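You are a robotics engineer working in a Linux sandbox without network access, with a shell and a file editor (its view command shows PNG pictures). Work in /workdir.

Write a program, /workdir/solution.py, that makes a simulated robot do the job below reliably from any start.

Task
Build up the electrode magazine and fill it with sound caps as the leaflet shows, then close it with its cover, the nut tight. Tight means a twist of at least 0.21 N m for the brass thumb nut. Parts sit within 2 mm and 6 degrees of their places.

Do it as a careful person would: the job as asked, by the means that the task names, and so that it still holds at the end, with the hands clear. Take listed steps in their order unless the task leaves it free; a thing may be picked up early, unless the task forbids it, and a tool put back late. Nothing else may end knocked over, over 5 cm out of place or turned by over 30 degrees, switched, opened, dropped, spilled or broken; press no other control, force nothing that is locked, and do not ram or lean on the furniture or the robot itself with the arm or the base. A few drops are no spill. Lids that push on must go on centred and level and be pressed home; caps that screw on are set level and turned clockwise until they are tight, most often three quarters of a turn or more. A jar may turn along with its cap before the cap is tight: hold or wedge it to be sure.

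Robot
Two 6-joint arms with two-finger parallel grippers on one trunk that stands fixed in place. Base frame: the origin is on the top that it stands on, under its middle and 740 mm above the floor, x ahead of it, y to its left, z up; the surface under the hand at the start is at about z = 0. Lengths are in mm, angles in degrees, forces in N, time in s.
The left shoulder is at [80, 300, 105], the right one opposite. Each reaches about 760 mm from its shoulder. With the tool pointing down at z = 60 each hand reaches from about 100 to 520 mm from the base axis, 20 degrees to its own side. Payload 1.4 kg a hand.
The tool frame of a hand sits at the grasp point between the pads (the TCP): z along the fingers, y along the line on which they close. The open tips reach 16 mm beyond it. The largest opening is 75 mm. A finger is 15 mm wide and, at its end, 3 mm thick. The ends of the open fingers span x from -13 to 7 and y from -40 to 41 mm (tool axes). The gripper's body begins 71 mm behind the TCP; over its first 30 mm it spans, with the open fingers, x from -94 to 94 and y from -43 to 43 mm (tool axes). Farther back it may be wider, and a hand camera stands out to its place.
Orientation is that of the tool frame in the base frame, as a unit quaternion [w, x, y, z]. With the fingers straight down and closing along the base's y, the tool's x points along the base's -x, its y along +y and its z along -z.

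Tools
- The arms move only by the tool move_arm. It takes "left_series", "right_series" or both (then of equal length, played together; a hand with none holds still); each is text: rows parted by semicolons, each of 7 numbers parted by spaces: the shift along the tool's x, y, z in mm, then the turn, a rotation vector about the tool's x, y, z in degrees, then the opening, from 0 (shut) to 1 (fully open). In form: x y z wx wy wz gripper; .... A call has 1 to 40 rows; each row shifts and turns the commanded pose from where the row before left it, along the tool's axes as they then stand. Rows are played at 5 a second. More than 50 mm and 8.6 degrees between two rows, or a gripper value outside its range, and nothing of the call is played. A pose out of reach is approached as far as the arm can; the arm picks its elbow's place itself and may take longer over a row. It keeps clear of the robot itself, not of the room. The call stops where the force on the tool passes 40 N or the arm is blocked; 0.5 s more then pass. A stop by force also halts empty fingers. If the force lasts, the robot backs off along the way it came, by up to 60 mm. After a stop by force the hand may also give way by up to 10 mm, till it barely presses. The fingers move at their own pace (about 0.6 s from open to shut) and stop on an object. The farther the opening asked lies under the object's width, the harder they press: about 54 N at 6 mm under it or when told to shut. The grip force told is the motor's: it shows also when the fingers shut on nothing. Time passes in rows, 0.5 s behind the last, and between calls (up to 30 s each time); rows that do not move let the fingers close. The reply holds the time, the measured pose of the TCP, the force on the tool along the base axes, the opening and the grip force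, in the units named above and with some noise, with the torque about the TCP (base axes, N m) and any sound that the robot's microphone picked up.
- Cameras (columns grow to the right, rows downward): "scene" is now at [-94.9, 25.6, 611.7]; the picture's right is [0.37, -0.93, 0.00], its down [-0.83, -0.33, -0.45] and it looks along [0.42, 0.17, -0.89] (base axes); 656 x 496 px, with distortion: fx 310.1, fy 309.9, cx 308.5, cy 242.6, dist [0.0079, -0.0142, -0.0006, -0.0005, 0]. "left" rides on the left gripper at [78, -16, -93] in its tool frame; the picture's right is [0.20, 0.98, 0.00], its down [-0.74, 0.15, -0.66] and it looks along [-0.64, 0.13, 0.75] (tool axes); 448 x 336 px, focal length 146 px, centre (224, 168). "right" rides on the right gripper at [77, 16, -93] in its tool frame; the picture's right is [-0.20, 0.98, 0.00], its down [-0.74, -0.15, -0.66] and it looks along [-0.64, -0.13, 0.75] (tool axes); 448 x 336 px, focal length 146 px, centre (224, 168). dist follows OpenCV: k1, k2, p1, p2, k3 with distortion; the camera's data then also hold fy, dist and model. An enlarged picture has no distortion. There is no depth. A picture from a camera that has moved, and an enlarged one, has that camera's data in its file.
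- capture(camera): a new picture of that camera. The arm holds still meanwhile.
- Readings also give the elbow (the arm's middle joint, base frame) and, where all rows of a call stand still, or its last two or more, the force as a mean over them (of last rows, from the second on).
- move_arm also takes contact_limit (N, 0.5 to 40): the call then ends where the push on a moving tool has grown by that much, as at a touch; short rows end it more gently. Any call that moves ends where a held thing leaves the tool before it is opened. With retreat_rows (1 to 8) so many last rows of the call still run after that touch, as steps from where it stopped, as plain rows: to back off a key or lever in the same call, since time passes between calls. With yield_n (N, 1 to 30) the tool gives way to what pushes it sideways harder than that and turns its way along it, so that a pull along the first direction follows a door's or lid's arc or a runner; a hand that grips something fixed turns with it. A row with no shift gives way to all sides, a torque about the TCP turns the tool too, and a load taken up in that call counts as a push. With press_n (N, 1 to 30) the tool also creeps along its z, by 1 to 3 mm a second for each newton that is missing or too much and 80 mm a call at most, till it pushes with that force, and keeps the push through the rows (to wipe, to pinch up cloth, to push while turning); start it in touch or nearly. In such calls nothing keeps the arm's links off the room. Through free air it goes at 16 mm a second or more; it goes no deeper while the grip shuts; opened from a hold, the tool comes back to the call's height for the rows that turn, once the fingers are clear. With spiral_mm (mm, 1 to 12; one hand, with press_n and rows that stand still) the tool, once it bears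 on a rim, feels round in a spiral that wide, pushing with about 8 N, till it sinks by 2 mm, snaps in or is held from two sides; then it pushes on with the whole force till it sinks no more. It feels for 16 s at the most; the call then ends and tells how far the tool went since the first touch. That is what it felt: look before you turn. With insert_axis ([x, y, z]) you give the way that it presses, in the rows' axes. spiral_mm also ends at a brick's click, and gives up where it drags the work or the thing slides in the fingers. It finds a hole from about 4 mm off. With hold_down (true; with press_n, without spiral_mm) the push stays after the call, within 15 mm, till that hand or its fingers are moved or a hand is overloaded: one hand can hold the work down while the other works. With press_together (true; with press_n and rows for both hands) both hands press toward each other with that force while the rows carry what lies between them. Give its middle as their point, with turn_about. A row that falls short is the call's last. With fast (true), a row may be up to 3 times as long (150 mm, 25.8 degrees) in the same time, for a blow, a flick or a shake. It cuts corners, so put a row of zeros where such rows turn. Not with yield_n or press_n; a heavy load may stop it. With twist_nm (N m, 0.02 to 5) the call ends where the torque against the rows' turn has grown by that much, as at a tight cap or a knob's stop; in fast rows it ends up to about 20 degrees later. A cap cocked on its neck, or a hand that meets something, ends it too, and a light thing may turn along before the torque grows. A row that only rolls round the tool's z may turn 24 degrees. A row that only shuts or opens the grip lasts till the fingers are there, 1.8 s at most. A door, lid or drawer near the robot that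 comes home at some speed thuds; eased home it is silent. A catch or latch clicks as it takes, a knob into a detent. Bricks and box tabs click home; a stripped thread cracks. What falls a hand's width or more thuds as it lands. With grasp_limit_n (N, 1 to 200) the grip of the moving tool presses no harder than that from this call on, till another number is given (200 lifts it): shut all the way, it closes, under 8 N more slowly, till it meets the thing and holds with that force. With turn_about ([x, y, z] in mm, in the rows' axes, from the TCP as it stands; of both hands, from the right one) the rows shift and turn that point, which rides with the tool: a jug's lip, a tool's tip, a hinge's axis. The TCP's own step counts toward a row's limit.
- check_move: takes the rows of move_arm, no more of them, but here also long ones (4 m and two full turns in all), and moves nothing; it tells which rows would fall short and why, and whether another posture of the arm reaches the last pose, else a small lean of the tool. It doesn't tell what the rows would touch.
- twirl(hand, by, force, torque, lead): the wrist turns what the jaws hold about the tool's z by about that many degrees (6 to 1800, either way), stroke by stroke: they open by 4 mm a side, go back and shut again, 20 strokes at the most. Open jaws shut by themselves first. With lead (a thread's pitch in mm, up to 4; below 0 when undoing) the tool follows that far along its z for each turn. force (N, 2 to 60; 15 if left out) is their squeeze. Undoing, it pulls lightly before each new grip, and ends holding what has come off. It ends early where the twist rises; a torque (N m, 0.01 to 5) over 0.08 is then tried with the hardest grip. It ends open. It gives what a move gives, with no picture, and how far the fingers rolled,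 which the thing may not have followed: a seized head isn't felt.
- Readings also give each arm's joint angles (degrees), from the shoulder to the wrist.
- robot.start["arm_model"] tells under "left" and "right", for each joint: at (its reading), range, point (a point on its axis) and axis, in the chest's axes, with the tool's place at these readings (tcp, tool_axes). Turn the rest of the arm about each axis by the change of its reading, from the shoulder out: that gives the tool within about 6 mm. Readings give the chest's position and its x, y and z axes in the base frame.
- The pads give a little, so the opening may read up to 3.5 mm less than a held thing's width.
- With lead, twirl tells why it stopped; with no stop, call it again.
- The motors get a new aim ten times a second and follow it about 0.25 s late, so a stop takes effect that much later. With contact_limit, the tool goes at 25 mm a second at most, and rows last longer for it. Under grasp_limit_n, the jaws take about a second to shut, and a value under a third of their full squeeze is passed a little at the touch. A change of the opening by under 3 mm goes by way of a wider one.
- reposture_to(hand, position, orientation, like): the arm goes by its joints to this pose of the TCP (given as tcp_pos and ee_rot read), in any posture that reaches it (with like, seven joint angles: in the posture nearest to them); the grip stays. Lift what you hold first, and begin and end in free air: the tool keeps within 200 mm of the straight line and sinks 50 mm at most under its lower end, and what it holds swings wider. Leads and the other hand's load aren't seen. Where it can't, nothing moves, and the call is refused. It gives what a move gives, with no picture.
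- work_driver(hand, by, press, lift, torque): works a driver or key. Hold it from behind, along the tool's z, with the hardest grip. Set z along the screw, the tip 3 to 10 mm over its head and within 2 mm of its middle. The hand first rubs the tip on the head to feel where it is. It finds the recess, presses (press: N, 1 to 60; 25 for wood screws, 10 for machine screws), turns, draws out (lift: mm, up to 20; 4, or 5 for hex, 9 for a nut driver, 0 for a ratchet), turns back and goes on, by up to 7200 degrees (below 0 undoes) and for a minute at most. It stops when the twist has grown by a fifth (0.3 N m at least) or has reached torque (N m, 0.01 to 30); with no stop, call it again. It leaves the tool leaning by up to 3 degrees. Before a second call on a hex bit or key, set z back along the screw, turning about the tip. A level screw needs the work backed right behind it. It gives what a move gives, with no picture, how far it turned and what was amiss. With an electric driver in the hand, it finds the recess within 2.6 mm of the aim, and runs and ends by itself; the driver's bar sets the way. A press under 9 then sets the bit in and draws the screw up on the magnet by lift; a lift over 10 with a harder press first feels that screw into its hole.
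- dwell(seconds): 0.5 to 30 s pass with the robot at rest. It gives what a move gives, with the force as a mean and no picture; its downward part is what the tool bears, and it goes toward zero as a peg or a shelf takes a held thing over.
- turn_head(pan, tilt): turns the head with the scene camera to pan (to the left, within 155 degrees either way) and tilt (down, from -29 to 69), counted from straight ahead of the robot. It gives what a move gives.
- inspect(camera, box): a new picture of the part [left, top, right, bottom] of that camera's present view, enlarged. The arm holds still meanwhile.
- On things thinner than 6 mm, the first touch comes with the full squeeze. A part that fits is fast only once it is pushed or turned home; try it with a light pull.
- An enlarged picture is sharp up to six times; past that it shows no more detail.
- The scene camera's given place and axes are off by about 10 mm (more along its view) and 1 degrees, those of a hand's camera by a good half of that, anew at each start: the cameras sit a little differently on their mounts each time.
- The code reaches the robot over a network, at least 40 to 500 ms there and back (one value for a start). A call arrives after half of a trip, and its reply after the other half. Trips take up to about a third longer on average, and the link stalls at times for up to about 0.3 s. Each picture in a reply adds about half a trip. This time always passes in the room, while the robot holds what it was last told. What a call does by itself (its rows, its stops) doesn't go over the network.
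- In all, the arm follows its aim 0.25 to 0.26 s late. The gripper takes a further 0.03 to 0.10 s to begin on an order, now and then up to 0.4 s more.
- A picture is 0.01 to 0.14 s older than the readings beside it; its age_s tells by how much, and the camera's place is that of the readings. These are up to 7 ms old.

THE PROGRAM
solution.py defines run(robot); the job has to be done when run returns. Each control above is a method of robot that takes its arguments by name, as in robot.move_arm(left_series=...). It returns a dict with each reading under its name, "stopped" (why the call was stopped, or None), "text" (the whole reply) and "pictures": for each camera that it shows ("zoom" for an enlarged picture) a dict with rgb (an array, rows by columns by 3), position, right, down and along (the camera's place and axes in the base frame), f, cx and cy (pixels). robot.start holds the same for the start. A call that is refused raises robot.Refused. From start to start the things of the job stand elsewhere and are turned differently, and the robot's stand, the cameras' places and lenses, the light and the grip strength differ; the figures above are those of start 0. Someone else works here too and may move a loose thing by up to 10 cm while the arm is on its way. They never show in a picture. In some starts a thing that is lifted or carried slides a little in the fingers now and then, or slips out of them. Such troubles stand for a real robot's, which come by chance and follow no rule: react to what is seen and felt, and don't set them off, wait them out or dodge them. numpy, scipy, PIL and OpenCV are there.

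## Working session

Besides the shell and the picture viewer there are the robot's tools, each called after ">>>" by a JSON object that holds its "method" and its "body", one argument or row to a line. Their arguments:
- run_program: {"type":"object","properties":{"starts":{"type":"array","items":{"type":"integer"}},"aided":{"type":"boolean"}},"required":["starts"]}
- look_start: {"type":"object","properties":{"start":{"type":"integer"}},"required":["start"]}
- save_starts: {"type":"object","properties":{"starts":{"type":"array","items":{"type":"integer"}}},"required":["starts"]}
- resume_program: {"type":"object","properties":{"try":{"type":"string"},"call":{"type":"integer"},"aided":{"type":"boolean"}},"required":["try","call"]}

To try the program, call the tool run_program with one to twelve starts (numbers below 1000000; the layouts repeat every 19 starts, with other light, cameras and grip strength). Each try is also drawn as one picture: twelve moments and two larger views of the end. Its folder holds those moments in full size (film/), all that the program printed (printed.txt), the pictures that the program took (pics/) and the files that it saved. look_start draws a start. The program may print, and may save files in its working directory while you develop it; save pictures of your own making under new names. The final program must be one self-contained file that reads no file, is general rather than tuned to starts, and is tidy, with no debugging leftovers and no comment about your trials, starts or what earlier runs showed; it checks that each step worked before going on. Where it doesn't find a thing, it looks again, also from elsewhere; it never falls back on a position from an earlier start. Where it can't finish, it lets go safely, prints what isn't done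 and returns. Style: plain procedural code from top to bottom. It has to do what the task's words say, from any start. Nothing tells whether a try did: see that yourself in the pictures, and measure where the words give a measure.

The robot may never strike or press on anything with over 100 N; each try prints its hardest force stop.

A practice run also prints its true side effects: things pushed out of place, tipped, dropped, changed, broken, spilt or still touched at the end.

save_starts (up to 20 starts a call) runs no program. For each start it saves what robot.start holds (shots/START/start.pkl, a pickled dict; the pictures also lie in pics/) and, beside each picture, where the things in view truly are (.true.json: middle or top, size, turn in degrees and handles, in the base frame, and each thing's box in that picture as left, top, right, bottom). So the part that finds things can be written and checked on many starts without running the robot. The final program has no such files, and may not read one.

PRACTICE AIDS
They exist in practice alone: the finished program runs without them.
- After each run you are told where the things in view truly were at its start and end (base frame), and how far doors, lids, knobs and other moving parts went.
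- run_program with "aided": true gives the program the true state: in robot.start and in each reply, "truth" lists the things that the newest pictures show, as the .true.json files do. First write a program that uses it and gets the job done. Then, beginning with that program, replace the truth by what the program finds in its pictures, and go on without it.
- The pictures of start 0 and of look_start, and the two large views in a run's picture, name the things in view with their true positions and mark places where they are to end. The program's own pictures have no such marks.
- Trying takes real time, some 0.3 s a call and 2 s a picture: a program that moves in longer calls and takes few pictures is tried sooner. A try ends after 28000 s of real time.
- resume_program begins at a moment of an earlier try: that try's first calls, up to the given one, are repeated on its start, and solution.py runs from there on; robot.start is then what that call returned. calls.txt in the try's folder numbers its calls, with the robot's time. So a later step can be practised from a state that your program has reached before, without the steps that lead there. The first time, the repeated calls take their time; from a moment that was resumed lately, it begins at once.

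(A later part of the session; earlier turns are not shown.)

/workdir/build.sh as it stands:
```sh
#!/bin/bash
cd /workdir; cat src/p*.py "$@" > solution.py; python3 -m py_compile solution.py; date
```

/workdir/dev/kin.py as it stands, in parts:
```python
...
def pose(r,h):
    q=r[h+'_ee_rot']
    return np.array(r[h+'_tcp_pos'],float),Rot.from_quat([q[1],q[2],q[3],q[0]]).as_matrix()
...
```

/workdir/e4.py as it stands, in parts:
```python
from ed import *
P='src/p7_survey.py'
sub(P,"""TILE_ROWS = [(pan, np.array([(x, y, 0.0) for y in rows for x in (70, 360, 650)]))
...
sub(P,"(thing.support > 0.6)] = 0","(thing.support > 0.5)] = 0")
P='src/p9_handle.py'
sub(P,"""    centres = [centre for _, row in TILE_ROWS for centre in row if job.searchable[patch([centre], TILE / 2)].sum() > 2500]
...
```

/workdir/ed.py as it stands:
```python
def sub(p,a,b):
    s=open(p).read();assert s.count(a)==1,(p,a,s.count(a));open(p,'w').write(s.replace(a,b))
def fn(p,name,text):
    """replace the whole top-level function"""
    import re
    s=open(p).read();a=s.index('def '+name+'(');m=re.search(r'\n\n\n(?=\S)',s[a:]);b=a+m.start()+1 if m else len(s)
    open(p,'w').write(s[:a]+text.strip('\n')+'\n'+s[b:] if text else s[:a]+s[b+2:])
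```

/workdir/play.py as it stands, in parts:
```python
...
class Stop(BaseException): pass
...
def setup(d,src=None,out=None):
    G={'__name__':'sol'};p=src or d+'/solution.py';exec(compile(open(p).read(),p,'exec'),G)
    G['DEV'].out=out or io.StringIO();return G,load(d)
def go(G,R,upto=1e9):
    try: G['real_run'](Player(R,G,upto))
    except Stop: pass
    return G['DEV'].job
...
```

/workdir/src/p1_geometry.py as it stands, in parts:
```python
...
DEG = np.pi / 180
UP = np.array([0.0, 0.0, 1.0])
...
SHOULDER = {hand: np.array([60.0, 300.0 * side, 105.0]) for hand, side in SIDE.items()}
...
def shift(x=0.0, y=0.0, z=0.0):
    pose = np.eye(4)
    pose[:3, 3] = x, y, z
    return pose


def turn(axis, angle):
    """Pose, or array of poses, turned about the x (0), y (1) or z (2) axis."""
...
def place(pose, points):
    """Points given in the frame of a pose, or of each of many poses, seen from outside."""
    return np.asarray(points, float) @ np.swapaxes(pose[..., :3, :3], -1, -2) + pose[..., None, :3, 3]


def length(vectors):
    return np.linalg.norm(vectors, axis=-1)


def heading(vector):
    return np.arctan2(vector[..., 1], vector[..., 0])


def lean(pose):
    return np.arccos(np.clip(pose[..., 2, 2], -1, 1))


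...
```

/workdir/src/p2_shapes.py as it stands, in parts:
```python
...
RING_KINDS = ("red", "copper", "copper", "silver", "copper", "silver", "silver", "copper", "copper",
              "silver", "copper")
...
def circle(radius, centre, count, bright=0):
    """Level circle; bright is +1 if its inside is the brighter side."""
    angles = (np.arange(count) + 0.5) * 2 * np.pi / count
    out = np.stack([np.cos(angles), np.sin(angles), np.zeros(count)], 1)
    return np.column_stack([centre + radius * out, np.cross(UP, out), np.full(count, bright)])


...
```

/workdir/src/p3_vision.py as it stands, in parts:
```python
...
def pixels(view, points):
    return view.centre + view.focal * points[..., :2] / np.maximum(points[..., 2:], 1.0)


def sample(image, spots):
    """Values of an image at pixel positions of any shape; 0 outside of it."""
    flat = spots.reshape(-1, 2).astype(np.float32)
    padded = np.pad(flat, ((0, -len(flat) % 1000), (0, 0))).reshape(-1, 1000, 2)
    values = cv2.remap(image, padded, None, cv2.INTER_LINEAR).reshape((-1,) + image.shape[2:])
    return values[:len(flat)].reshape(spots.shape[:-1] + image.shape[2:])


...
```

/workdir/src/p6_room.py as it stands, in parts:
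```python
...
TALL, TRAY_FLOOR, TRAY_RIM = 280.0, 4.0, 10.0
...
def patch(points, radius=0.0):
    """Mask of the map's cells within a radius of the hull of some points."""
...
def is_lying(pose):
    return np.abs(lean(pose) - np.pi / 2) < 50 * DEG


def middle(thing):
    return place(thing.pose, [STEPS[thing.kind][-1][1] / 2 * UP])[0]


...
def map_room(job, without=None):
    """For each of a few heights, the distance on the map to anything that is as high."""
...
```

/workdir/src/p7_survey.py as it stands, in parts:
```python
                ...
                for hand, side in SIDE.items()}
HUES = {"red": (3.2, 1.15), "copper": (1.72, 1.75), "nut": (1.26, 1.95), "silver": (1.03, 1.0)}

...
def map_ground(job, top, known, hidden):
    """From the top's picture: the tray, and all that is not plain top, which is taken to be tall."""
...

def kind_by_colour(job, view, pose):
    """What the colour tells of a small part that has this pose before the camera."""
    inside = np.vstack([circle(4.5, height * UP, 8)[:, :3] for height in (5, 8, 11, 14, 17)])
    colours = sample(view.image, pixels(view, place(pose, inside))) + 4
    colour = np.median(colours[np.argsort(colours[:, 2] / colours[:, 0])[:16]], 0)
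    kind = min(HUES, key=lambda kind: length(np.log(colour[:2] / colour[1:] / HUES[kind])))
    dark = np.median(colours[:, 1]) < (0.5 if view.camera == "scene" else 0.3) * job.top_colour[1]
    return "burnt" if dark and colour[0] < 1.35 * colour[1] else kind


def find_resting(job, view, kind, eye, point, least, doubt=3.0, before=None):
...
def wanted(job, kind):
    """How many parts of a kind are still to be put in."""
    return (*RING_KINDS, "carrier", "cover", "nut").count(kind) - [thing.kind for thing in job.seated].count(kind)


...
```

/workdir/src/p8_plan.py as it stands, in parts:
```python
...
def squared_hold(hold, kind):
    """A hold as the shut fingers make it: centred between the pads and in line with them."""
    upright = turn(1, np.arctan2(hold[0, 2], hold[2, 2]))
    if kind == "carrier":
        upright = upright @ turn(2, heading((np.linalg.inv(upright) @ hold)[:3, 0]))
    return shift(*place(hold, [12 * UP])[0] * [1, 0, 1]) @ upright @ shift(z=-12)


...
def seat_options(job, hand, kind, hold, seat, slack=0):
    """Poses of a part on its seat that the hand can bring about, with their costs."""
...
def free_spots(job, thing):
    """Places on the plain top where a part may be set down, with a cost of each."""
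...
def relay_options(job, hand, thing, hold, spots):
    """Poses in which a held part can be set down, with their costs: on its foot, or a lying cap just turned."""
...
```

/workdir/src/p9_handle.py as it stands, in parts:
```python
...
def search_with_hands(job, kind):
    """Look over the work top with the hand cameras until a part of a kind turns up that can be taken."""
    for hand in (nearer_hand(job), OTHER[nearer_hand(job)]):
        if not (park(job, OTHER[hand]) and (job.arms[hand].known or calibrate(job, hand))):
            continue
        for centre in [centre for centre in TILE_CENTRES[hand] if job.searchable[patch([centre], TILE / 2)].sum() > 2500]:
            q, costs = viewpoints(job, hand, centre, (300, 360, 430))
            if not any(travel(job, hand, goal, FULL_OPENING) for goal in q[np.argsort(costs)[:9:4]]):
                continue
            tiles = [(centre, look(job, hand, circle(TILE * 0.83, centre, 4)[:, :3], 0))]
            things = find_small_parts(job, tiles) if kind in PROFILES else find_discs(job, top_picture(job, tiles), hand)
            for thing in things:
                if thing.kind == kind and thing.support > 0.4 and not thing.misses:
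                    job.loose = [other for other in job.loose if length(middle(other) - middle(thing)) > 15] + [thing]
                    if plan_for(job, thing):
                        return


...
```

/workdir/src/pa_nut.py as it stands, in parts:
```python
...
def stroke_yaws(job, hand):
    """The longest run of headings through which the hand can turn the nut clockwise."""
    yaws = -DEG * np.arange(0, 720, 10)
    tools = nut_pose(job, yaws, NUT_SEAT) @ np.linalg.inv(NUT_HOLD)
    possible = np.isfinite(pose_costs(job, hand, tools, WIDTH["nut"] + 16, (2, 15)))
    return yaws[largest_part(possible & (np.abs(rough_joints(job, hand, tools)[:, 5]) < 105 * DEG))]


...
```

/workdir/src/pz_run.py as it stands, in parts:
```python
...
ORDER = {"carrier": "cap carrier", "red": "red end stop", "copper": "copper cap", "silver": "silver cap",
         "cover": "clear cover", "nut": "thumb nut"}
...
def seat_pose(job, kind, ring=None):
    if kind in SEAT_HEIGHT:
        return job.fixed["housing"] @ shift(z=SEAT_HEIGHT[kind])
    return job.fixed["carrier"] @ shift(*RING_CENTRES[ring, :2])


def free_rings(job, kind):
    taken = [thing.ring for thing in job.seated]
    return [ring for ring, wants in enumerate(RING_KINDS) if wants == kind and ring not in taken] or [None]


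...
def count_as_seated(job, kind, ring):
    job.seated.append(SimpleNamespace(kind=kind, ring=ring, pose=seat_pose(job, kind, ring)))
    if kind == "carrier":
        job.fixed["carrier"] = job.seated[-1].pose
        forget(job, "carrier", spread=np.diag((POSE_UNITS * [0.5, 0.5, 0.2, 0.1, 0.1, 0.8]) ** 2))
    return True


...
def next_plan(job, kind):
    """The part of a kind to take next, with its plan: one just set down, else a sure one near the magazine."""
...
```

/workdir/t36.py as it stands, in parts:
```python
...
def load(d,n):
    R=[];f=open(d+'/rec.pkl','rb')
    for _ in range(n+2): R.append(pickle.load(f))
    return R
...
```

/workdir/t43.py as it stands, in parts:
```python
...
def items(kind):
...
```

```bash
cd /workdir && cat t55.py state.py t56.py lib.py; cat dev/rec.py; ls /tmp/*.pkl | tail -40
```

```text
exec(open('/workdir/lib.py').read())
for name in ('026_start8_125','026_start1_185','026_start12_68','026_start7_128'):
    job=pickle.load(open(f'/tmp/{name}.pkl','rb'));job.failed_grasps=[]
    if 'carrier' not in job.fixed: job.fixed['carrier']=seat_pose(job,'carrier')
    print(name,job.fixed['housing'][:3,3])
    for t in job.loose:
        if t.kind=='burnt': continue
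        t0=time.time();p=plan_for(job,t)
        s=''
        if p:
            hand,tool,op=p;hold=squared_hold(np.linalg.inv(tool)@t.pose,t.kind)
            on=seat_options(job,hand,t.kind,hold,seat_pose(job,t.kind,free_rings(job,t.kind)[0]))[1].min()
            q=rough_joints(job,hand,tool)
            s=f'{hand} op {op} tilt {(np.pi-lean(tool))/DEG:.0f} q {(q/DEG).round()} own {own_gap(hand,q,hand_balls(hand,op)):.0f} seat {on:.1f}'
            if on==np.inf:
                g,c=relay_options(job,hand,t,hold,free_spots(job,t));i=np.argmin(c);s+=f' relay {g[i][:3,3]} lean {lean(g[i])/DEG:.0f} c {c[i]:.0f}'
        print('  ',t.kind,middle(t).round(),'L'*int(is_lying(t.pose)),f'{t.support:.2f} {time.time()-t0:.1f}s',s)
"""state.py RUN upto : replay and pickle the job as it was at the last plan_grasp -> /tmp/RUN_upto.pkl"""
import os
os.environ['OMP_NUM_THREADS']='1';os.environ['OPENBLAS_NUM_THREADS']='1'
from play import *
cv2.setNumThreads(1)
run,upto=sys.argv[1],int(sys.argv[2]);G,R=setup('/workdir/runs/'+run);job=go(G,R,upto)
job.robot=job.wides=None;pickle.dump(job,open(f'/tmp/{run}_{upto}.pkl','wb'))
exec(open('/workdir/lib.py').read())
def why(job,t):
    map_room(job,t);print(t.kind,middle(t),lean(t.pose)/DEG,heading(t.pose[:3,2])/DEG,'ground near',np.unique(job.ground[patch([middle(t)],40)]))
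    for hand in SIDE:
        tools,_=grasp_poses(hand,t);op=WIDTH[t.kind]+GRASP_GAP;balls=hand_balls(hand,op)
        R=[]
        for rise in (0,15,45):
            tl=lifted(hand,tools,rise);q=rough_joints(job,hand,tl);ok=np.isfinite(q).all(1);q=np.nan_to_num(q);c=place(tl,balls[:,:3])
            R.append([np.where(ok,joint_room(q)/DEG,-99),clearance(job,c,balls[:,3]+3*(balls[:,3]>10),1.5),ground_gap(job,c,balls[:,3]+2*(balls[:,3]>10)),clearance(job,link_balls(hand,q)[:,5:],48),own_gap(hand,q,balls)+12])
        R=np.min(R,0).T
        for i in np.argsort(-R.min(1))[:4]: print('  ',hand,R[i],'tilt',round((np.pi-lean(tools[i]))/DEG),(rough_joints(job,hand,tools[i])/DEG).round())
job=pickle.load(open('/tmp/026_start12_68.pkl','rb'));job.failed_grasps=[]
job.loose=[t for t in job.loose if t.kind!='red']
why(job,[t for t in job.loose if t.kind=='copper' and is_lying(t.pose)][0])
t=[t for t in job.loose if t.kind=='silver' and t.pose[0,3]<0][0];why(job,t)
im=np.zeros(job.ground.shape+(3,),np.uint8);im[job.plain]=(90,90,90);im[job.ground==TALL]=(0,0,200);im[job.ground==TRAY_RIM]=(200,100,0)
im[job.room[700]==0]=(0,200,200)
cv2.circle(im,tuple(int(v) for v in cells(middle(t))[::-1]),4,(0,255,0),-1)
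cv2.imwrite('pics/a.png',im[::-1,::-1])
job=pickle.load(open('/tmp/026_start7_128.pkl','rb'));job.failed_grasps=[]
why(job,[t for t in job.loose if t.kind=='silver' and is_lying(t.pose)][0]);print(job.fixed['housing'][:3,3],heading(job.fixed['housing'][:3,0])/DEG)
import glob,pickle,json,time,sys
for f in sorted(glob.glob('/workdir/src/p*.py')): exec(compile(open(f).read(),f,'exec'))
np.set_printoptions(precision=2,suppress=True,linewidth=200)
def loadpic(path):
    c=json.load(open(path+'.json'))
    for k in ('position','right','down','along'): c[k]=np.array(c[k])
    c['rgb']=cv2.imread(path+'.png')[:,:,::-1].copy();return c
def dots(im,uv,col=(0,255,0),scale=1,r=12):
    for u,v in uv:
        if abs(u)<5000 and abs(v)<5000: cv2.circle(im,(int((u+.5)*scale*16-8),int((v+.5)*scale*16-8)),r,col,-1,cv2.LINE_AA,4)
def big(rgb,scale=1): return cv2.resize(np.ascontiguousarray(rgb[:,:,::-1]).astype(np.uint8),None,fx=scale,fy=scale,interpolation=cv2.INTER_CUBIC)
def grid(ims,cols,path='/workdir/pics/a.png'):
    h=max(i.shape[0] for i in ims);w=max(i.shape[1] for i in ims);ims=[np.pad(i,((0,h-i.shape[0]),(0,w-i.shape[1]),(0,0))) for i in ims]
    while len(ims)%cols: ims.append(0*ims[0])
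    cv2.imwrite(path,np.vstack([np.hstack(ims[i:i+cols]) for i in range(0,len(ims),cols)]))


import pickle, time, traceback, functools
np.set_printoptions(precision=1, suppress=True, linewidth=200)
DEV = SimpleNamespace(n=0, t=0, truth={}, job=None, out=None, depth=0, reply=None, fresh=[])
SHORT = {'black cap carrier': 'carrier', 'red end stop': 'red', 'domed copper cap': 'copper', 'pointed silver cap': 'silver',
         'clear magazine cover': 'cover', 'brass thumb nut': 'nut', 'burnt welding cap': 'burnt'}

def log(*a):
    DEV.out.write(f"{DEV.n:4d} {DEV.t:6.1f} " + "  " * DEV.depth + " ".join(f"{x:.2f}" if isinstance(x, (float, np.floating)) else str(x) for x in a) + "\n"); DEV.out.flush()

def pack(r):
    r = dict(r); r['pictures'] = {k: dict(p, rgb=cv2.imencode('.png', np.asarray(p['rgb']))[1]) for k, p in (r.get('pictures') or {}).items()}
    return r

def seen_reply(name, k, r):
    DEV.n += 1; DEV.t = r.get('time_s', DEV.t); DEV.reply = r
    if r.get('truth'): DEV.fresh = r['truth']
    if r.get('stopped'): log('STOPPED', name, r['stopped'], r.get('left_contact_force'), r.get('right_contact_force'))
    if name == 'twirl' or 'out of reach' in r.get('text', '') or 'fall short' in r.get('text', ''): log(name.upper(), [l for l in r['text'].split('\n') if not l.startswith(('left_', 'right_', 'chest', 'head', 'time'))], [r.get(h + n) for h in SIDE for n in ('_contact_force', '_torque') if not DEV.job.arms[h].parked])
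    if r.get('sound') or 'sound' in r.get('text', ''): log('SOUND', [l for l in r.get('text', '').split('\n') if 'sound' in l])

class Capped(BaseException): pass
DEV.cap, DEV.wall = 1700, 2700

class Recorder:
    def __init__(s, robot):
        s.robot, s.start, s.Refused, s.f = robot, robot.start, robot.Refused, open('rec.pkl', 'wb')
        pickle.dump(('start', {}, pack(robot.start)), s.f)
    def __getattr__(s, name):
        def call(**k):
            if DEV.n > DEV.cap or time.time() - DEV.t0 > DEV.wall: raise Capped()
            try: r = getattr(s.robot, name)(**k)
            except s.Refused as e:
                pickle.dump((name, k, str(e)), s.f); s.f.flush(); DEV.n += 1; log('REFUSED', name, e); raise
            pickle.dump((name, k, pack(r)), s.f); s.f.flush(); seen_reply(name, k, r)
            return r
        return call

def traced(name, before=None, after=None):
    f = globals()[name]
    @functools.wraps(f)
    def g(*a, **k):
        if before:
            log(name, *before(*a, **k)); DEV.depth += 1
        try: r = f(*a, **k)
        finally: DEV.depth -= bool(before)
        if after:
            x = after(r, *a, **k)
            if x is not None: log(name, '->', *x)
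        return r
    globals()[name] = g

def p3(pose): return pose[:3, 3]
def fitx(fit): return ('none',) if not fit else ('sup', fit.support, 'surp', fit.surprise, 'n', fit.count)
def true_near(kind, point):
    c = [t for t in DEV.fresh if SHORT.get(t['name']) == kind]
    if not c: return ''
    t = min(c, key=lambda t: length(np.array(t['centre']) - point))
    return f"true {t['centre']} tilt {t['tilt']}"
def heldx(job, hand):
    arm = job.arms[hand]
    if arm.part is None: return ()
    pose = tool_pose(job, hand) @ hold_of(job, hand)
    rel = np.linalg.inv(job.fixed['housing']) @ pose
    return ('rel', p3(rel), 'lean', lean(rel) / DEG, 'yaw', heading(rel[:3, 0]) / DEG, 'open', arm.opening, true_near(arm.part.kind, middle(SimpleNamespace(kind=arm.part.kind, pose=pose))))
def thingx(t): return (t.kind, middle(t), 'lean', round(float(lean(t.pose) / DEG), 1))
def keep(job): DEV.job = job; return None

traced('new_job', None, lambda r, *a: keep(r))
traced('survey', lambda job: (), lambda r, job: (r, 'housing', p3(job.fixed['housing']) if job.fixed else None, '; '.join(f"{t.kind} {middle(t).round().astype(int)} {'L' * int(is_lying(t.pose))} {t.support:.2f}" for t in job.loose)))
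traced('park', None, lambda r, job, hand: None if r else (hand, r))
traced('calibrate', lambda job, hand: (hand,), lambda r, job, hand: (r, 'zero', job.errors[SLOT[hand, 'zero']] / DEG, 'base', job.errors[SLOT[hand, 'base']] / POSE_UNITS, 'mount', job.errors[SLOT[hand, 'mount']] / POSE_UNITS))
traced('find_fingers', None, lambda r, *a: (r,))
traced('look_at_magazine', None, lambda r, job, hand, *a, **k: fitx(r) + ((step_between(r.prior, r.pose) / POSE_UNITS,) if r else ()) + heldx(job, hand))
traced('look_at_part', None, lambda r, job, hand, thing, *a: fitx(r) + ((step_between(r.prior, r.pose) / POSE_UNITS,) if r else ()) + thingx(thing) + (true_near(thing.kind, middle(thing)),))
traced('look_at_held', None, lambda r, job, hand, *a: fitx(r) + ((step_between(r.prior, r.pose) / POSE_UNITS,) if r else ()) + heldx(job, hand))
traced('plan_grasp', None, lambda r, job, thing, seat: thingx(thing) + ((r[0], 'tilt', (np.pi - lean(r[1])) / DEG, 'q', rough_joints(job, *r[:2]) / DEG) if r else ('none',)))
traced('plan_drag', None, lambda r, job, thing: r and (r[0], 'tilt', (np.pi - lean(r[1])) / DEG, 'q', rough_joints(job, *r[:2]) / DEG))
for _n in ('approach', 'grip', 'draw_nearer', 'look_from_elsewhere', 'turn_nut', 'set_down', 'put_in', 'let_go', 'seat_part'):
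    traced(_n, lambda job, hand, *a, **k: (hand,), lambda r, *a, **k: (r if isinstance(r, str) else bool(r),))
traced('move_tool', None, lambda r, job, hand, pose, rises, *a, **k: (r, np.array(rises), 'miss', p3(tool_pose(job, hand)) - p3(lifted(hand, pose, rises[-1])), 'F', DEV.reply.get(hand + '_contact_force')))
for _n in ('line_up', 'run_down', 'start_thread', 'tighten'):
    traced(_n, lambda job, hand, *a, **k: (hand,), lambda r, *a, **k: (r,))
for _n in ('aim', 'lower', 'twist_felt', 'regrip_nut'):
    traced(_n, None, lambda r, *a, **k: (r,))
traced('turn_hand', None, lambda r, job, hand, *a, **k: (r, job.arms[hand].twist, 'q6', job.arms[hand].q[5] / DEG))
traced('travel', None, lambda r, *a, **k: None if r else (r,))

traced('is_seen_seated', None, lambda r, job, hand, kind, seat: fitx(r) + ((step_between(r.prior, r.pose) / POSE_UNITS,) if r else ()) + (kind, true_near(kind, seat[:3, 3])))
traced('search_with_hands', lambda job, kind: (kind,), lambda r, job, kind: [thingx(t) + (round(t.support, 2),) for t in job.loose if t.kind == kind])
DEV.fails, DEV.skip = 0, set()
_fetch, _wanted = fetch, wanted
def wanted(job, kind): return 0 if kind in DEV.skip else _wanted(job, kind)
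def fetch(job, kind):
    n = len(job.seated); r = _fetch(job, kind)
    DEV.fails = 0 if len(job.seated) > n else DEV.fails + (not r)
    if DEV.fails >= 4:
        log('NOTE skip', kind); DEV.skip.add(kind); DEV.fails = 0
        if kind in ('carrier', 'cover'): raise Capped()
    return r

real_run = run
def run(robot):
    DEV.out = open('log.txt', 'w'); t0 = DEV.t0 = time.time()
    try: real_run(Recorder(robot))
    except Capped: log('NOTE capped')
    except Exception:
        log(traceback.format_exc()); print(traceback.format_exc()[-600:])
    log('END', time.time() - t0)
/tmp/026_start12_68.pkl
/tmp/026_start1_185.pkl
/tmp/026_start7_128.pkl
/tmp/026_start8_125.pkl
/tmp/R.pkl
/tmp/col.pkl
/tmp/job0.pkl
/tmp/job1.pkl
/tmp/job10.pkl
/tmp/job12.pkl
/tmp/job2.pkl
/tmp/job4.pkl
/tmp/job6.pkl
/tmp/job7.pkl
/tmp/job8.pkl
/tmp/job9.pkl
/tmp/top_026_start12.pkl
/tmp/top_026_start14.pkl
/tmp/top_031_start14.pkl
```

```bash
cd /workdir && ls runs | tail -60 | tr '\n' ' '; cat play.py; cat t57.py | head -30; cat t59.py | head -30; cat /tmp/t63.out
```

```text
025_start2 025_start3 025_start5 026_start1 026_start10 026_start12 026_start14 026_start15 026_start17 026_start18 026_start4 026_start6 026_start7 026_start8 026_start9 027_start0 027_start1 027_start10 027_start11 027_start12 027_start14 027_start15 027_start17 027_start3 027_start4 027_start6 027_start9 028_start0 028_start10 028_start2 028_start29 028_start4 028_start6 028_start9 029_start1 029_start10 029_start12 029_start14 029_start15 029_start16 029_start17 029_start3 029_start4 029_start7 029_start8 029_start9 030_start10 030_start5 031_start1 031_start10 031_start12 031_start14 031_start15 031_start16 031_start17 031_start3 031_start4 031_start7 031_start8 031_start9 """play.py RUNDIR : offline replay of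 a recorded try with the solution.py of that try (or SRC=path). Gives load(), PLAY."""
import pickle,cv2,numpy as np,sys,os,io
def load(d):
    R=[];f=open(d+'/rec.pkl','rb')
    while True:
        try: R.append(pickle.load(f))
        except Exception: break
    return R
def unpack(r):
    r=dict(r);r['pictures']={k:dict(p,rgb=cv2.imdecode(p['rgb'],1)) for k,p in r['pictures'].items()};return r
class Stop(BaseException): pass
class Player:
    class Refused(Exception): pass
    def __init__(s,R,G,upto=1e9): s.R=R;s.G=G;s.start=unpack(R[0][2]);s.i=0;s.upto=upto
    def __getattr__(s,name):
        def call(**k):
            s.i+=1
            if s.i>=len(s.R) or s.i>s.upto: raise Stop()
            n,kk,r=s.R[s.i]
            if n!=name: print('DIVERGED at',s.i,n,name);raise Stop()
            if isinstance(r,str): s.G['DEV'].n+=1;raise s.Refused(r)
            r=unpack(r);s.G['seen_reply'](name,k,r);return r
        return call
def setup(d,src=None,out=None):
    G={'__name__':'sol'};p=src or d+'/solution.py';exec(compile(open(p).read(),p,'exec'),G)
    G['DEV'].out=out or io.StringIO();return G,load(d)
def go(G,R,upto=1e9):
    try: G['real_run'](Player(R,G,upto))
    except Stop: pass
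    return G['DEV'].job
def overlay(G,store):
    """Keep (call number, view, outline, fits) of every search."""
    f=G['search']
    def g(view,outline,priors,*a,**k):
        r=f(view,outline,priors,*a,**k);store.append((G['DEV'].n,view,outline,priors,r));return r
    G['search']=g
def draw(G,item,scale=1,prior=False):
    n,view,outline,priors,fits=item
    im=cv2.resize(np.ascontiguousarray(np.clip(view.image*np.where(view.clear[...,None]>0,1,.7),0,255)[:,:,::-1]).astype(np.uint8),None,fx=scale,fy=scale,interpolation=cv2.INTER_CUBIC)
    for pose,col in ([(priors[0][0],(255,0,255))] if prior or not fits else [])+[(f.pose,(0,255,0)) for f in fits[:1]]:
        rows=G['visible_rows'](view,outline,pose)
        for u,v in G['projected'](view,rows,pose)[0]: cv2.circle(im,(int((u+.5)*scale*16-8),int((v+.5)*scale*16-8)),12,col,-1,cv2.LINE_AA,4)
    cv2.putText(im,f"{n} "+(f"{fits[0].support:.2f}" if fits else ''),(4,16),0,.5,(0,255,255),1,cv2.LINE_AA);return im
def grid(ims,cols,path='/workdir/pics/a.png'):
    h=max(i.shape[0] for i in ims);w=max(i.shape[1] for i in ims);ims=[np.pad(i,((0,h-i.shape[0]),(0,w-i.shape[1]),(0,0))) for i in ims]
    while len(ims)%cols: ims.append(0*ims[0])
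    cv2.imwrite(path,np.vstack([np.hstack(ims[i:i+cols]) for i in range(0,len(ims),cols)]))
if __name__=='__main__':
    # play.py RUN first last [cols] [scale]: overlays of the searches between these calls
    d='/workdir/runs/'+sys.argv[1];a,b=int(sys.argv[2]),int(sys.argv[3]);G,R=setup(d);S=[];overlay(G,S)
    try: go(G,R,b)
    except Exception as e: print('EXC',repr(e))
    S=[s for s in S if a<=s[0]<=b];print(len(S))
    grid([draw(G,s,float(sys.argv[5]) if len(sys.argv)>5 else 1) for s in S],int(sys.argv[4]) if len(sys.argv)>4 else 4)
from play import *
# t57.py RUN : top picture with tall mask of the first survey
ims=[]
for run in sys.argv[1:]:
    G,R=setup('/workdir/runs/'+run);K={}
    f=G['map_ground']
    def g(job,top,known,hidden):
        f(job,top,known,hidden);K.update(top=top,known=known,hidden=hidden,job=job);raise Stop()
    G['map_ground']=g;go(G,R)
    job=K['job'];job.robot=job.wides=None;pickle.dump(K,open(f'/tmp/top_{run}.pkl','wb'))
    im=K['top'][...,::-1].astype(np.uint8).copy()
    for m,c in ((job.ground==280,(0,0,255)),(K['hidden'],(255,255,0))):
        cv2.drawContours(im,cv2.findContours(m.astype(np.uint8),cv2.RETR_LIST,cv2.CHAIN_APPROX_NONE)[0],-1,c,1)
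    ims.append(im[::-1,::-1])
grid(ims,2)
exec(open('/workdir/lib.py').read())
# for a lying cap at various radii and headings: what does the plan lead to?
job=pickle.load(open(f'/tmp/026_start8_125.pkl','rb'));job.failed_grasps=[]
job.loose=[];job.ground[:]=0;job.floor[:]=0
for r in (200,260,320,380,440,520,600):
    s=''
    for yaw in range(0,181,30):
        t=SimpleNamespace(kind='silver',pose=shift(60+r*np.cos(-1.2),-300+r*np.sin(-1.2),8.3)@turn(2,-1.2+yaw*DEG)@turn(1,np.pi/2)@shift(z=-11))
        p=plan_for(job,t)
        if not p: s+='   none   ';continue
        hand,tool,op=p;hold=squared_hold(np.linalg.inv(tool)@t.pose,t.kind)
        on=seat_options(job,hand,t.kind,hold,seat_pose(job,t.kind,3))[1].min()
        g,c=relay_options(job,hand,t,hold,free_spots(job,t));i=np.argmin(c)
        s+=f' {hand[0]}{(np.pi-lean(tool))/DEG:2.0f}>'+('seat ' if on<np.inf else f'l{lean(g[i])/DEG:2.0f}  ')
    print(r,s)
```

```bash
cd /workdir && ls -d runs/*start13 runs/*start2 runs/*start5 runs/*start18 runs/*start11 | tr '\n' ' '; for i in $(seq 1 50); do [ -f /tmp/col_031.pkl ] && break; sleep 10; done; cat /tmp/t63.out
```

```text
runs/005_start5 runs/010_start11 runs/014_start2 runs/015_start2 runs/016_start2 runs/017_start11 runs/017_start2 runs/018_start2 runs/025_start11 runs/025_start13 runs/025_start18 runs/025_start2 runs/025_start5 runs/026_start18 runs/027_start11 runs/028_start2 runs/030_start5 4293

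real	3m16.506s
user	5m51.690s
sys	0m3.484s
```

```bash
cd /workdir && cat > t64.py <<'E'
import pickle,numpy as np,sys,os
np.set_printoptions(precision=2,suppress=True,linewidth=200)
R=[]
for f in ('/tmp/col_031.pkl','/tmp/col_029,025.pkl'):
    if os.path.exists(f): R+=pickle.load(open(f,'rb'))
R=[r for r in R if r[4]<5 and r[9]!='find_small_parts']
print(len(R))
def feats(col):
    c=np.median(col[np.argsort(col[:,2]/col[:,0])[:16]],0)
    return c
import collections
for cam in ('scene','hand'):
  for kind in ('red','copper','nut','silver','burnt'):
    S=[r for r in R if r[3]==kind and (r[2]=='scene')==(cam=='scene')]
    if not S: continue
    C=np.array([feats(r[6]) for r in S])
    h=(C[:,1]-C[:,2])/np.maximum(C[:,0]-C[:,2],1);s=1-C[:,2]/C[:,0]
    d=np.array([np.median(r[6][:,1])/r[7][1] for r in S])
    p=[0,2,10,50,90,98,100]
    print(cam,kind,len(S),collections.Counter(r[5] for r in S));print('   h',np.percentile(h,p),' s',np.percentile(s,p),' d',np.percentile(d,p))
E
python3 t64.py; ps aux | grep t63 | head -3
```

```text
173
scene red 16 Counter({'red': 12, 'copper': 4})
   h [0.04 0.04 0.05 0.06 0.09 0.09 0.09]  s [0.48 0.48 0.48 0.64 0.75 0.79 0.79]  d [0.29 0.29 0.32 0.77 0.78 0.78 0.78]
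scene copper 54 Counter({'copper': 54})
   h [0.35 0.35 0.36 0.37 0.38 0.38 0.39]  s [0.61 0.62 0.64 0.7  0.71 0.72 0.73]  d [0.4  0.41 0.48 0.52 0.64 0.71 0.72]
scene nut 8 Counter({'nut': 8})
   h [0.64 0.64 0.64 0.65 0.66 0.67 0.67]  s [0.56 0.56 0.58 0.61 0.62 0.62 0.63]  d [0.59 0.6  0.6  0.63 0.66 0.67 0.68]
scene silver 54 Counter({'silver': 54})
   h [-16.94 -16.5   -8.85   0.57   0.64   0.74   0.76]  s [-0.25 -0.24 -0.12  0.09  0.16  0.18  0.18]  d [0.55 0.56 0.6  0.7  0.77 0.83 0.84]
scene burnt 14 Counter({'burnt': 14})
   h [-1.11 -0.87 -0.15  0.28  0.42  0.57  0.62]  s [0.03 0.03 0.03 0.07 0.09 0.09 0.09]  d [0.3  0.3  0.31 0.38 0.4  0.45 0.46]
hand red 4 Counter({'red': 4})
   h [0.04 0.04 0.04 0.06 0.07 0.07 0.07]  s [0.75 0.75 0.76 0.78 0.79 0.79 0.79]  d [0.21 0.21 0.21 0.25 0.27 0.27 0.27]
hand copper 16 Counter({'copper': 16})
   h [0.36 0.36 0.37 0.37 0.38 0.39 0.39]  s [0.66 0.66 0.68 0.69 0.71 0.72 0.72]  d [0.42 0.43 0.45 0.51 0.62 0.64 0.65]
hand nut 2 Counter({'nut': 2})
   h [0.66 0.66 0.67 0.67 0.67 0.67 0.67]  s [0.62 0.63 0.63 0.64 0.66 0.66 0.66]  d [0.51 0.51 0.52 0.56 0.6  0.6  0.6 ]
hand silver 2 Counter({'silver': 2})
   h [0.59 0.59 0.59 0.61 0.62 0.63 0.63]  s [0.14 0.14 0.14 0.14 0.14 0.14 0.14]  d [0.61 0.61 0.61 0.62 0.64 0.64 0.64]
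hand burnt 3 Counter({'silver': 2, 'burnt': 1})
   h [0.1  0.11 0.12 0.18 0.23 0.24 0.24]  s [0.04 0.04 0.04 0.04 0.13 0.15 0.15]  d [0.28 0.28 0.29 0.36 0.4  0.4  0.41]
```

```bash
cd /workdir && sed -i 's/r\[4\]<5/r[4]<16/' t64.py && for i in $(seq 1 50); do [ -f /tmp/col_029,025.pkl ] && break; sleep 10; done; python3 t64.py
```

```text
907
scene red 67 Counter({'red': 59, 'copper': 8})
   h [0.02 0.04 0.04 0.06 0.08 0.09 0.09]  s [0.48 0.48 0.49 0.72 0.79 0.79 0.79]  d [0.17 0.18 0.26 0.36 0.78 0.78 0.78]
scene copper 331 Counter({'copper': 329, 'silver': 2})
   h [-63.47   0.34   0.36   0.37   0.38   0.39   0.41]  s [-1.13  0.61  0.64  0.69  0.71  0.72  0.73]  d [0.36 0.38 0.47 0.52 0.58 0.7  0.72]
scene nut 54 Counter({'nut': 54})
   h [0.55 0.56 0.62 0.65 0.69 0.71 0.72]  s [0.52 0.52 0.56 0.61 0.62 0.65 0.65]  d [0.59 0.6  0.61 0.64 0.71 1.2  1.2 ]
scene silver 336 Counter({'silver': 336})
   h [-25.   -23.21  -8.27   0.57   0.73   0.96   2.12]  s [-0.27 -0.25 -0.1   0.1   0.16  0.18  0.22]  d [0.55 0.57 0.61 0.72 0.79 0.97 1.09]
scene burnt 70 Counter({'burnt': 70})
   h [-2.04 -0.99 -0.57  0.16  0.45  0.61  0.67]  s [-0.03  0.02  0.03  0.06  0.1   0.12  0.12]  d [0.27 0.28 0.29 0.31 0.4  0.45 0.46]
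hand red 10 Counter({'red': 10})
   h [0.03 0.03 0.03 0.05 0.07 0.07 0.07]  s [0.68 0.7  0.75 0.78 0.79 0.8  0.8 ]  d [0.21 0.21 0.22 0.25 0.28 0.37 0.39]
hand copper 32 Counter({'copper': 32})
   h [0.36 0.36 0.37 0.38 0.38 0.39 0.39]  s [0.65 0.65 0.66 0.69 0.71 0.72 0.72]  d [0.38 0.4  0.41 0.48 0.58 0.63 0.65]
hand nut 2 Counter({'nut': 2})
   h [0.66 0.66 0.67 0.67 0.67 0.67 0.67]  s [0.62 0.63 0.63 0.64 0.66 0.66 0.66]  d [0.51 0.51 0.52 0.56 0.6  0.6  0.6 ]
hand silver 2 Counter({'silver': 2})
   h [0.59 0.59 0.59 0.61 0.62 0.63 0.63]  s [0.14 0.14 0.14 0.14 0.14 0.14 0.14]  d [0.61 0.61 0.61 0.62 0.64 0.64 0.64]
hand burnt 3 Counter({'silver': 2, 'burnt': 1})
   h [0.1  0.11 0.12 0.18 0.23 0.24 0.24]  s [0.04 0.04 0.04 0.04 0.13 0.15 0.15]  d [0.28 0.28 0.29 0.36 0.4  0.4  0.41]
```

```bash
cd /workdir && cat tab.py; python3 - <<'E'
import json,glob,numpy as np
f=sorted(glob.glob('/workdir/shots/7/pics/*scene*.true.json'))[0]
d=json.load(open(f));print(type(d))
for t in (d if isinstance(d,list) else d.get('things',d)): print({k:v for k,v in t.items() if k not in('box',)})
E
```

```text
import json,pickle,numpy as np
short={'black cap carrier':'CAR','red end stop':'RED','domed copper cap':'cu','pointed silver cap':'ag','clear magazine cover':'COV','brass thumb nut':'NUT','burnt welding cap':'burnt','blue cap tray':'TRAY','leaflet':'LEAF'}
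def things(i):
    T={}
    for c in ('scene','left','right'):
        for t in json.load(open(f'/workdir/shots/{i}/pics/000_{c}.true.json'))['things']:
            T[(t['name'],tuple(t['centre']))]=t
    return list(T.values())
if __name__=='__main__':
  for i in range(19):
    s=pickle.load(open(f'/workdir/shots/{i}/start.pkl','rb'))
    print('==',i,'L',s['left_tcp_pos'],'R',s['right_tcp_pos'],s['head pan, tilt'],s['pictures']['scene']['position'],s['pictures']['scene']['f'],s['pictures']['left']['f'])
    print('  '+'; '.join(f"{short.get(t['name'],t['name'])} {int(t['centre'][0])},{int(t['centre'][1])},{int(t['centre'][2])}"+(f" y{int(t['yaw'])}" if t['name'] in('black cap carrier','leaflet','blue cap tray') or t['tilt'] else '')+(f" TILT{t['tilt']}" if t['tilt'] else '') for t in sorted(things(i),key=lambda t:t['name'])))
<class 'dict'>
{'name': 'black cap carrier', 'centre': [113.0, 148.0, 13.0], 'size': [143.0, 143.0, 25.0], 'yaw': -132.0, 'tilt': 0, 'foot_top_z': [0.0, 25.0]}
{'name': 'red end stop', 'centre': [555.0, -108.0, 11.0], 'size': [19.0, 19.0, 22.0], 'yaw': 39.0, 'tilt': 0, 'foot_top_z': [0.0, 22.0]}
{'name': 'domed copper cap', 'centre': [266.0, -342.0, 11.0], 'size': [16.0, 16.0, 22.0], 'yaw': -19.0, 'tilt': 0, 'foot_top_z': [0.0, 22.0]}
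{'name': 'domed copper cap', 'centre': [498.0, -92.0, 11.0], 'size': [16.0, 16.0, 22.0], 'yaw': 132.0, 'tilt': 0, 'foot_top_z': [0.0, 22.0]}
{'name': 'pointed silver cap', 'centre': [646.0, -167.0, 12.0], 'size': [16.0, 16.0, 23.0], 'yaw': -129.0, 'tilt': 0, 'foot_top_z': [0.0, 23.0]}
{'name': 'domed copper cap', 'centre': [707.0, -422.0, 11.0], 'size': [16.0, 16.0, 22.0], 'yaw': -85.0, 'tilt': 0, 'foot_top_z': [0.0, 22.0]}
{'name': 'pointed silver cap', 'centre': [457.0, -266.0, 12.0], 'size': [16.0, 16.0, 23.0], 'yaw': 30.0, 'tilt': 66, 'foot_top_z': [-3.0, 26.0]}
{'name': 'pointed silver cap', 'centre': [287.0, -65.0, 12.0], 'size': [16.0, 16.0, 23.0], 'yaw': -29.0, 'tilt': 0, 'foot_top_z': [0.0, 23.0]}
{'name': 'domed copper cap', 'centre': [231.0, -148.0, 11.0], 'size': [16.0, 16.0, 22.0], 'yaw': 153.0, 'tilt': 0, 'foot_top_z': [0.0, 22.0]}
{'name': 'domed copper cap', 'centre': [536.0, -382.0, 15.0], 'size': [16.0, 16.0, 22.0], 'yaw': 49.0, 'tilt': 0, 'foot_top_z': [4.0, 26.0]}
{'name': 'pointed silver cap', 'centre': [623.0, -349.0, 16.0], 'size': [16.0, 16.0, 23.0], 'yaw': -13.0, 'tilt': 0, 'foot_top_z': [4.0, 27.0]}
{'name': 'domed copper cap', 'centre': [363.0, -300.0, 11.0], 'size': [16.0, 16.0, 22.0], 'yaw': 100.0, 'tilt': 0, 'foot_top_z': [0.0, 22.0]}
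{'name': 'clear magazine cover', 'centre': [360.0, 109.0, 8.0], 'size': [148.0, 148.0, 16.0], 'yaw': 4.0, 'tilt': 0, 'foot_top_z': [0.0, 16.0]}
{'name': 'brass thumb nut', 'centre': [520.0, -5.0, 9.0], 'size': [32.0, 32.0, 18.0], 'yaw': -154.0, 'tilt': 0, 'foot_top_z': [0.0, 18.0]}
{'name': 'burnt welding cap', 'centre': [532.0, -250.0, 14.0], 'size': [18.0, 18.0, 19.0], 'yaw': -45.0, 'tilt': 0, 'foot_top_z': [4.0, 23.0]}
{'name': 'blue cap tray', 'centre': [566.0, -318.0, 5.0], 'size': [210.0, 210.0, 9.0], 'yaw': -45.0, 'tilt': 0, 'foot_top_z': [0.0, 9.0]}
```

```bash
cd /workdir && cat > t65.py <<'E'
import pickle,numpy as np,collections
R=[]
for f in ('/tmp/col_031.pkl','/tmp/col_029,025.pkl'): R+=pickle.load(open(f,'rb'))
HUES = {"red": 0.06, "copper": 0.37, "nut": 0.63}
def new(r,t=0.65):
    col=r[6];red,green,blue=np.median(col[np.argsort(col[:,2]/col[:,0])[:16]],0)
    if blue<t*red: return min(HUES,key=lambda k:abs((green-blue)/(red-blue)-HUES[k]))
    return 'burnt' if np.median(col[:,1])<(0.5 if r[2]=='scene' else .3)*r[7][1] else 'silver'
for t in (.6,.65,.7):
  print(t)
  for name,S in (('spots near',[r for r in R if r[9]=='find_small_parts' and r[4]<12]),('fits near',[r for r in R if r[9]!='find_small_parts' and r[4]<12]),('fits far',[r for r in R if r[9]!='find_small_parts' and r[4]>30]),('spots far',[r for r in R if r[9]=='find_small_parts' and r[4]>30])):
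    print(' ',name,len(S),sorted(collections.Counter((r[3] if 'near' in name else '',r[5],new(r,t)) for r in S if r[5]!=new(r,t)).items()))
print(sorted({(r[0][4:],tuple(r[7].round())) for r in R if r[0][:3]!='029'}))
E
python3 t65.py
```

```text
0.6
  spots near 769 [(('red', 'copper', 'red'), 4)]
  fits near 853 [(('red', 'copper', 'red'), 8)]
  fits far 1261 [(('', 'nut', 'silver'), 7), (('', 'silver', 'burnt'), 1)]
  spots far 10509 [(('', 'burnt', 'nut'), 33), (('', 'copper', 'red'), 88), (('', 'nut', 'copper'), 4), (('', 'nut', 'silver'), 33), (('', 'silver', 'burnt'), 19), (('', 'silver', 'copper'), 44), (('', 'silver', 'nut'), 2), (('', 'silver', 'red'), 50)]
0.65
  spots near 769 [(('copper', 'silver', 'copper'), 1), (('copper', 'silver', 'red'), 2), (('red', 'copper', 'red'), 4)]
  fits near 853 [(('red', 'copper', 'red'), 8)]
  fits far 1261 [(('', 'burnt', 'nut'), 1), (('', 'silver', 'nut'), 5), (('', 'silver', 'red'), 2)]
  spots far 10509 [(('', 'burnt', 'copper'), 4), (('', 'burnt', 'nut'), 85), (('', 'copper', 'red'), 88), (('', 'nut', 'copper'), 4), (('', 'nut', 'silver'), 1), (('', 'silver', 'burnt'), 7), (('', 'silver', 'copper'), 207), (('', 'silver', 'nut'), 60), (('', 'silver', 'red'), 100)]
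0.7
  spots near 769 [(('copper', 'silver', 'copper'), 1), (('copper', 'silver', 'red'), 2), (('red', 'copper', 'red'), 4)]
  fits near 853 [(('red', 'copper', 'red'), 8)]
  fits far 1261 [(('', 'burnt', 'nut'), 1), (('', 'silver', 'nut'), 18), (('', 'silver', 'red'), 2)]
  spots far 10509 [(('', 'burnt', 'copper'), 18), (('', 'burnt', 'nut'), 122), (('', 'copper', 'red'), 88), (('', 'nut', 'copper'), 4), (('', 'silver', 'copper'), 409), (('', 'silver', 'nut'), 203), (('', 'silver', 'red'), 152)]
[('start0', (np.float32(168.0), np.float32(155.0), np.float32(144.0))), ('start1', (np.float32(155.0), np.float32(139.0), np.float32(123.0))), ('start10', (np.float32(171.0), np.float32(156.0), np.float32(138.0))), ('start11', (np.float32(193.0), np.float32(175.0), np.float32(153.0))), ('start12', (np.float32(180.0), np.float32(165.0), np.float32(156.0))), ('start12', (np.float32(181.0), np.float32(166.0), np.float32(156.0))), ('start13', (np.float32(184.0), np.float32(174.0), np.float32(158.0))), ('start14', (np.float32(156.0), np.float32(146.0), np.float32(128.0))), ('start15', (np.float32(143.0), np.float32(134.0), np.float32(121.0))), ('start16', (np.float32(180.0), np.float32(169.0), np.float32(161.0))), ('start17', (np.float32(143.0), np.float32(132.0), np.float32(120.0))), ('start17', (np.float32(144.0), np.float32(133.0), np.float32(121.0))), ('start18', (np.float32(178.0), np.float32(173.0), np.float32(163.0))), ('start2', (np.float32(187.0), np.float32(174.0), np.float32(150.0))), ('start2', (np.float32(189.0), np.float32(176.0), np.float32(151.0))), ('start3', (np.float32(160.0), np.float32(149.0), np.float32(132.0))), ('start3', (np.float32(161.0), np.float32(150.0), np.float32(133.0))), ('start4', (np.float32(168.0), np.float32(156.0), np.float32(139.0))), ('start5',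 (np.float32(158.0), np.float32(153.0), np.float32(137.0))), ('start7', (np.float32(161.0), np.float32(155.0), np.float32(143.0))), ('start7', (np.float32(162.0), np.float32(155.0), np.float32(143.0))), ('start8', (np.float32(180.0), np.float32(165.0), np.float32(145.0))), ('start9', (np.float32(163.0), np.float32(150.0), np.float32(134.0))), ('start9', (np.float32(165.0), np.float32(152.0), np.float32(135.0)))]
```

```bash
cd /workdir && cat > e2.py <<'E'
from ed import *
p='src/p7_survey.py'
sub(p,'''HUES = {"red": (3.2, 1.15), "copper": (1.72, 1.75), "nut": (1.26, 1.95), "silver": (1.03, 1.0)}''','''HUES = {"red": 0.06, "copper": 0.37, "nut": 0.63}  # where green lies between blue (0) and red (1)''')
fn(p,'kind_by_colour','''def kind_by_colour(job, view, pose):
    """What the colour tells of a small part that has this pose before the camera."""
    inside = np.vstack([circle(4.5, height * UP, 8)[:, :3] for height in (5, 8, 11, 14, 17)])
    colours = sample(view.image, pixels(view, place(pose, inside))) + 4
    red, green, blue = np.median(colours[np.argsort(colours[:, 2] / colours[:, 0])[:16]], 0)
    if blue < 0.62 * red:
        return min(HUES, key=lambda kind: abs((green - blue) / (red - blue) - HUES[kind]))
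    dark = np.median(colours[:, 1]) < (0.5 if view.camera == "scene" else 0.3) * job.top_colour[1]
    return "burnt" if dark else "silver"
''')
p='src/p9_handle.py'
sub(p,'''                if thing.kind == kind and thing.support > 0.4 and not thing.misses:
                    job.loose = [other for other in job.loose if length(middle(other) - middle(thing)) > 15] + [thing]
''','''                same = [other for other in job.loose if length(middle(other) - middle(thing)) < 15]
                burnt = any(other.kind == "burnt" and other.support > 0.4 for other in same)
                if thing.kind == kind and thing.support > 0.4 and not thing.misses and not burnt:
                    job.loose = [other for other in job.loose if not any(other is one for one in same)] + [thing]
''')
E
python3 e2.py && ./build.sh dev/rec.py && cat > t66.py <<'E'
"""first-survey states for all layouts -> /tmp/first_N.pkl"""
import os
os.environ['OMP_NUM_THREADS']='1';os.environ['OPENBLAS_NUM_THREADS']='1'
from play import *
from multiprocessing import Pool
cv2.setNumThreads(1)
RUNS={**{i:'031' for i in (1,3,4,7,8,9,10,12,14,15,16,17)},0:'027',6:'027',11:'027',18:'026',2:'025',5:'025',13:'025'}
def one(i):
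    G,R=setup(f'/workdir/runs/{RUNS[i]}_start{i}');K={};f=G['survey'];mg=G['map_ground']
    def m(job,top,known,hidden): K.update(top=top,known=known,hidden=hidden);return mg(job,top,known,hidden)
    def g(job): f(job);raise Stop()
    G['survey']=g;G['map_ground']=m;job=go(G,R);job.robot=job.wides=None
    pickle.dump((job,K),open(f'/tmp/first_{i}.pkl','wb'));return i
if __name__=='__main__':
    with Pool(2) as p: print(p.map(one,range(19),1))
E
time python3 t66.py
```

```text
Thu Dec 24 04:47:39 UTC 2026
[0, 1, 2, 3, 4, 5, 6, 7, 8, 9, 10, 11, 12, 13, 14, 15, 16, 17, 18]
real	2m30.095s
user	4m42.381s
sys	0m3.809s
```

```bash
cd /workdir && cat > t67.py <<'E'
"""Dry run of the planner over whole layouts."""
import os
os.environ['OMP_NUM_THREADS']='1';os.environ['OPENBLAS_NUM_THREADS']='1'
exec(open('/workdir/lib.py').read())
from multiprocessing import Pool
cv2.setNumThreads(1)
def load_first(i):
    job,K=pickle.load(open(f'/tmp/first_{i}.pkl','rb'));job.failed_grasps=[];job.unseen=[];job.ground=np.zeros_like(job.ground)
    map_ground(job,K['top'],K['known'],K['hidden'])
    for t in job.loose:
        t.misses=t.relays=0;job.ground[patch([middle(t)],30)&(job.ground==TALL)&(t.support>.5)]=0
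    job.loose=[t for t in job.loose if t.support>.42]
    return job
def one(i):
    job=load_first(i);out=[];t0=time.time()
    for kind in ORDER:
        for _ in range(20):
            if not wanted(job,kind): break
            t,p=next_plan(job,kind)
            if p is None:
                out.append(f'NOPLAN {kind} {[middle(t).round() for t in job.loose if t.kind==kind]}')
                while wanted(job,kind): count_as_seated(job,kind,free_rings(job,kind)[0] if kind in RING_KINDS else None)
                break
            drag,hand,tool,op=p;map_room(job,t)
            tag=f"{kind[:3]}{'L'*int(is_lying(t.pose))}({middle(t)[0]:.0f},{middle(t)[1]:.0f}){hand[0]}{(np.pi-lean(tool))/DEG:.0f}"
            if drag:
                d=(SHOULDER[hand]-t.pose[:3,3])*[1,1,0];t.pose=shift(*d/length(d)*(90 if kind in RING_KINDS else 55))@t.pose;t.relays+=1;out.append(tag+' DRAG');continue
            hold=squared_hold(np.linalg.inv(tool)@t.pose,kind)
            opts=[(seat_options(job,hand,kind,hold,seat_pose(job,kind,r),5)[1].min(),r) for r in free_rings(job,kind)]
            c,r=min(opts,key=lambda o:o[0])
            if c<np.inf:
                job.loose=[o for o in job.loose if o is not t];count_as_seated(job,kind,r)
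                if c>14 or is_lying(t.pose): out.append(tag+f' seat c{c:.0f}')
                if kind=='nut': out.append(f'yaws {len(stroke_yaws(job,hand))}')
                continue
            g,cs=relay_options(job,hand,t,hold,free_spots(job,t));g=g[np.argmin(cs)]
            t.pose=g if is_lying(g) else shift(*g[:2,3])@turn(2,heading(g[:3,0]));t.relays+=1
            out.append(tag+f' >l{lean(g)/DEG:.0f}')
    return f'{i} ({time.time()-t0:.0f}s): '+'; '.join(out)
if __name__=='__main__':
    with Pool(2) as p:
        for s in p.imap(one,[int(a) for a in sys.argv[1:]] or range(19)): print(s,flush=True)
E
time python3 t67.py
```

```text
0 (5s): nut(580,46)l31 >l0; yaws 23
1 (6s): silL(195,-293)l50 >l8; yaws 23
2 (4s): cop(503,-467)r46 >l0; yaws 23
3 (4s): yaws 23
4 (7s): cop(766,-163)r60 DRAG; cop(677,-180)r42 >l0; sil(649,-90)r42 >l0; sil(675,-464)r42 >l0; nut(544,-40)r24 >l0; yaws 22
5 (5s): NOPLAN copper []; yaws 23
6 (6s): red(687,-228)r42 >l0; sil(670,-336)r37 >l0; nut(567,-58)r24 >l0; yaws 22
7 (6s): cop(700,-435)r46 >l0; NOPLAN silver []; nut(519,-15)r24 >l0; yaws 22
8 (8s): silL(461,-357)r10 >l98; silL(326,-28)r35 >l15; cov(454,177)l16 >l0; yaws 23
9 (6s): NOPLAN red []; copL(259,93)l35 >l21; cov(753,380)l54 DRAG; cov(699,373)l42 >l0; yaws 22
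10 (5s): cov(748,454)l56 DRAG; cov(694,442)l46 >l0; yaws 22
11 (5s): nut(597,90)l42 >l0; yaws 22
12 (5s): copL(463,80)l10 >l90; copL(326,348)l35 >l21; cov(705,405)l46 >l0; yaws 22
13 (5s): yaws 23
14 (5s): cov(674,323)l37 >l0; yaws 23
15 (6s): silL(335,-103)r35 >l8; cov(724,371)l46 >l0; yaws 23
16 (5s): cop(698,-453)r46 >l0; sil(674,-209)r37 >l0; sil(719,-183)r46 >l0; yaws 22
17 (6s): copL(309,-26)l35 >l21; cov(687,326)l42 >l0; yaws 23
18 (4s): NOPLAN silver []; yaws 22
real	0m53.731s
user	1m43.199s
sys	0m0.565s
```

```bash
cd /workdir && sed -i 's/DEV.cap, DEV.wall = 1700, 2700/DEV.cap, DEV.wall = 1700, 3000/' dev/rec.py && ./build.sh dev/rec.py && cp -r src src_bak_s10
```

```text
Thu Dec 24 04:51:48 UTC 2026
```

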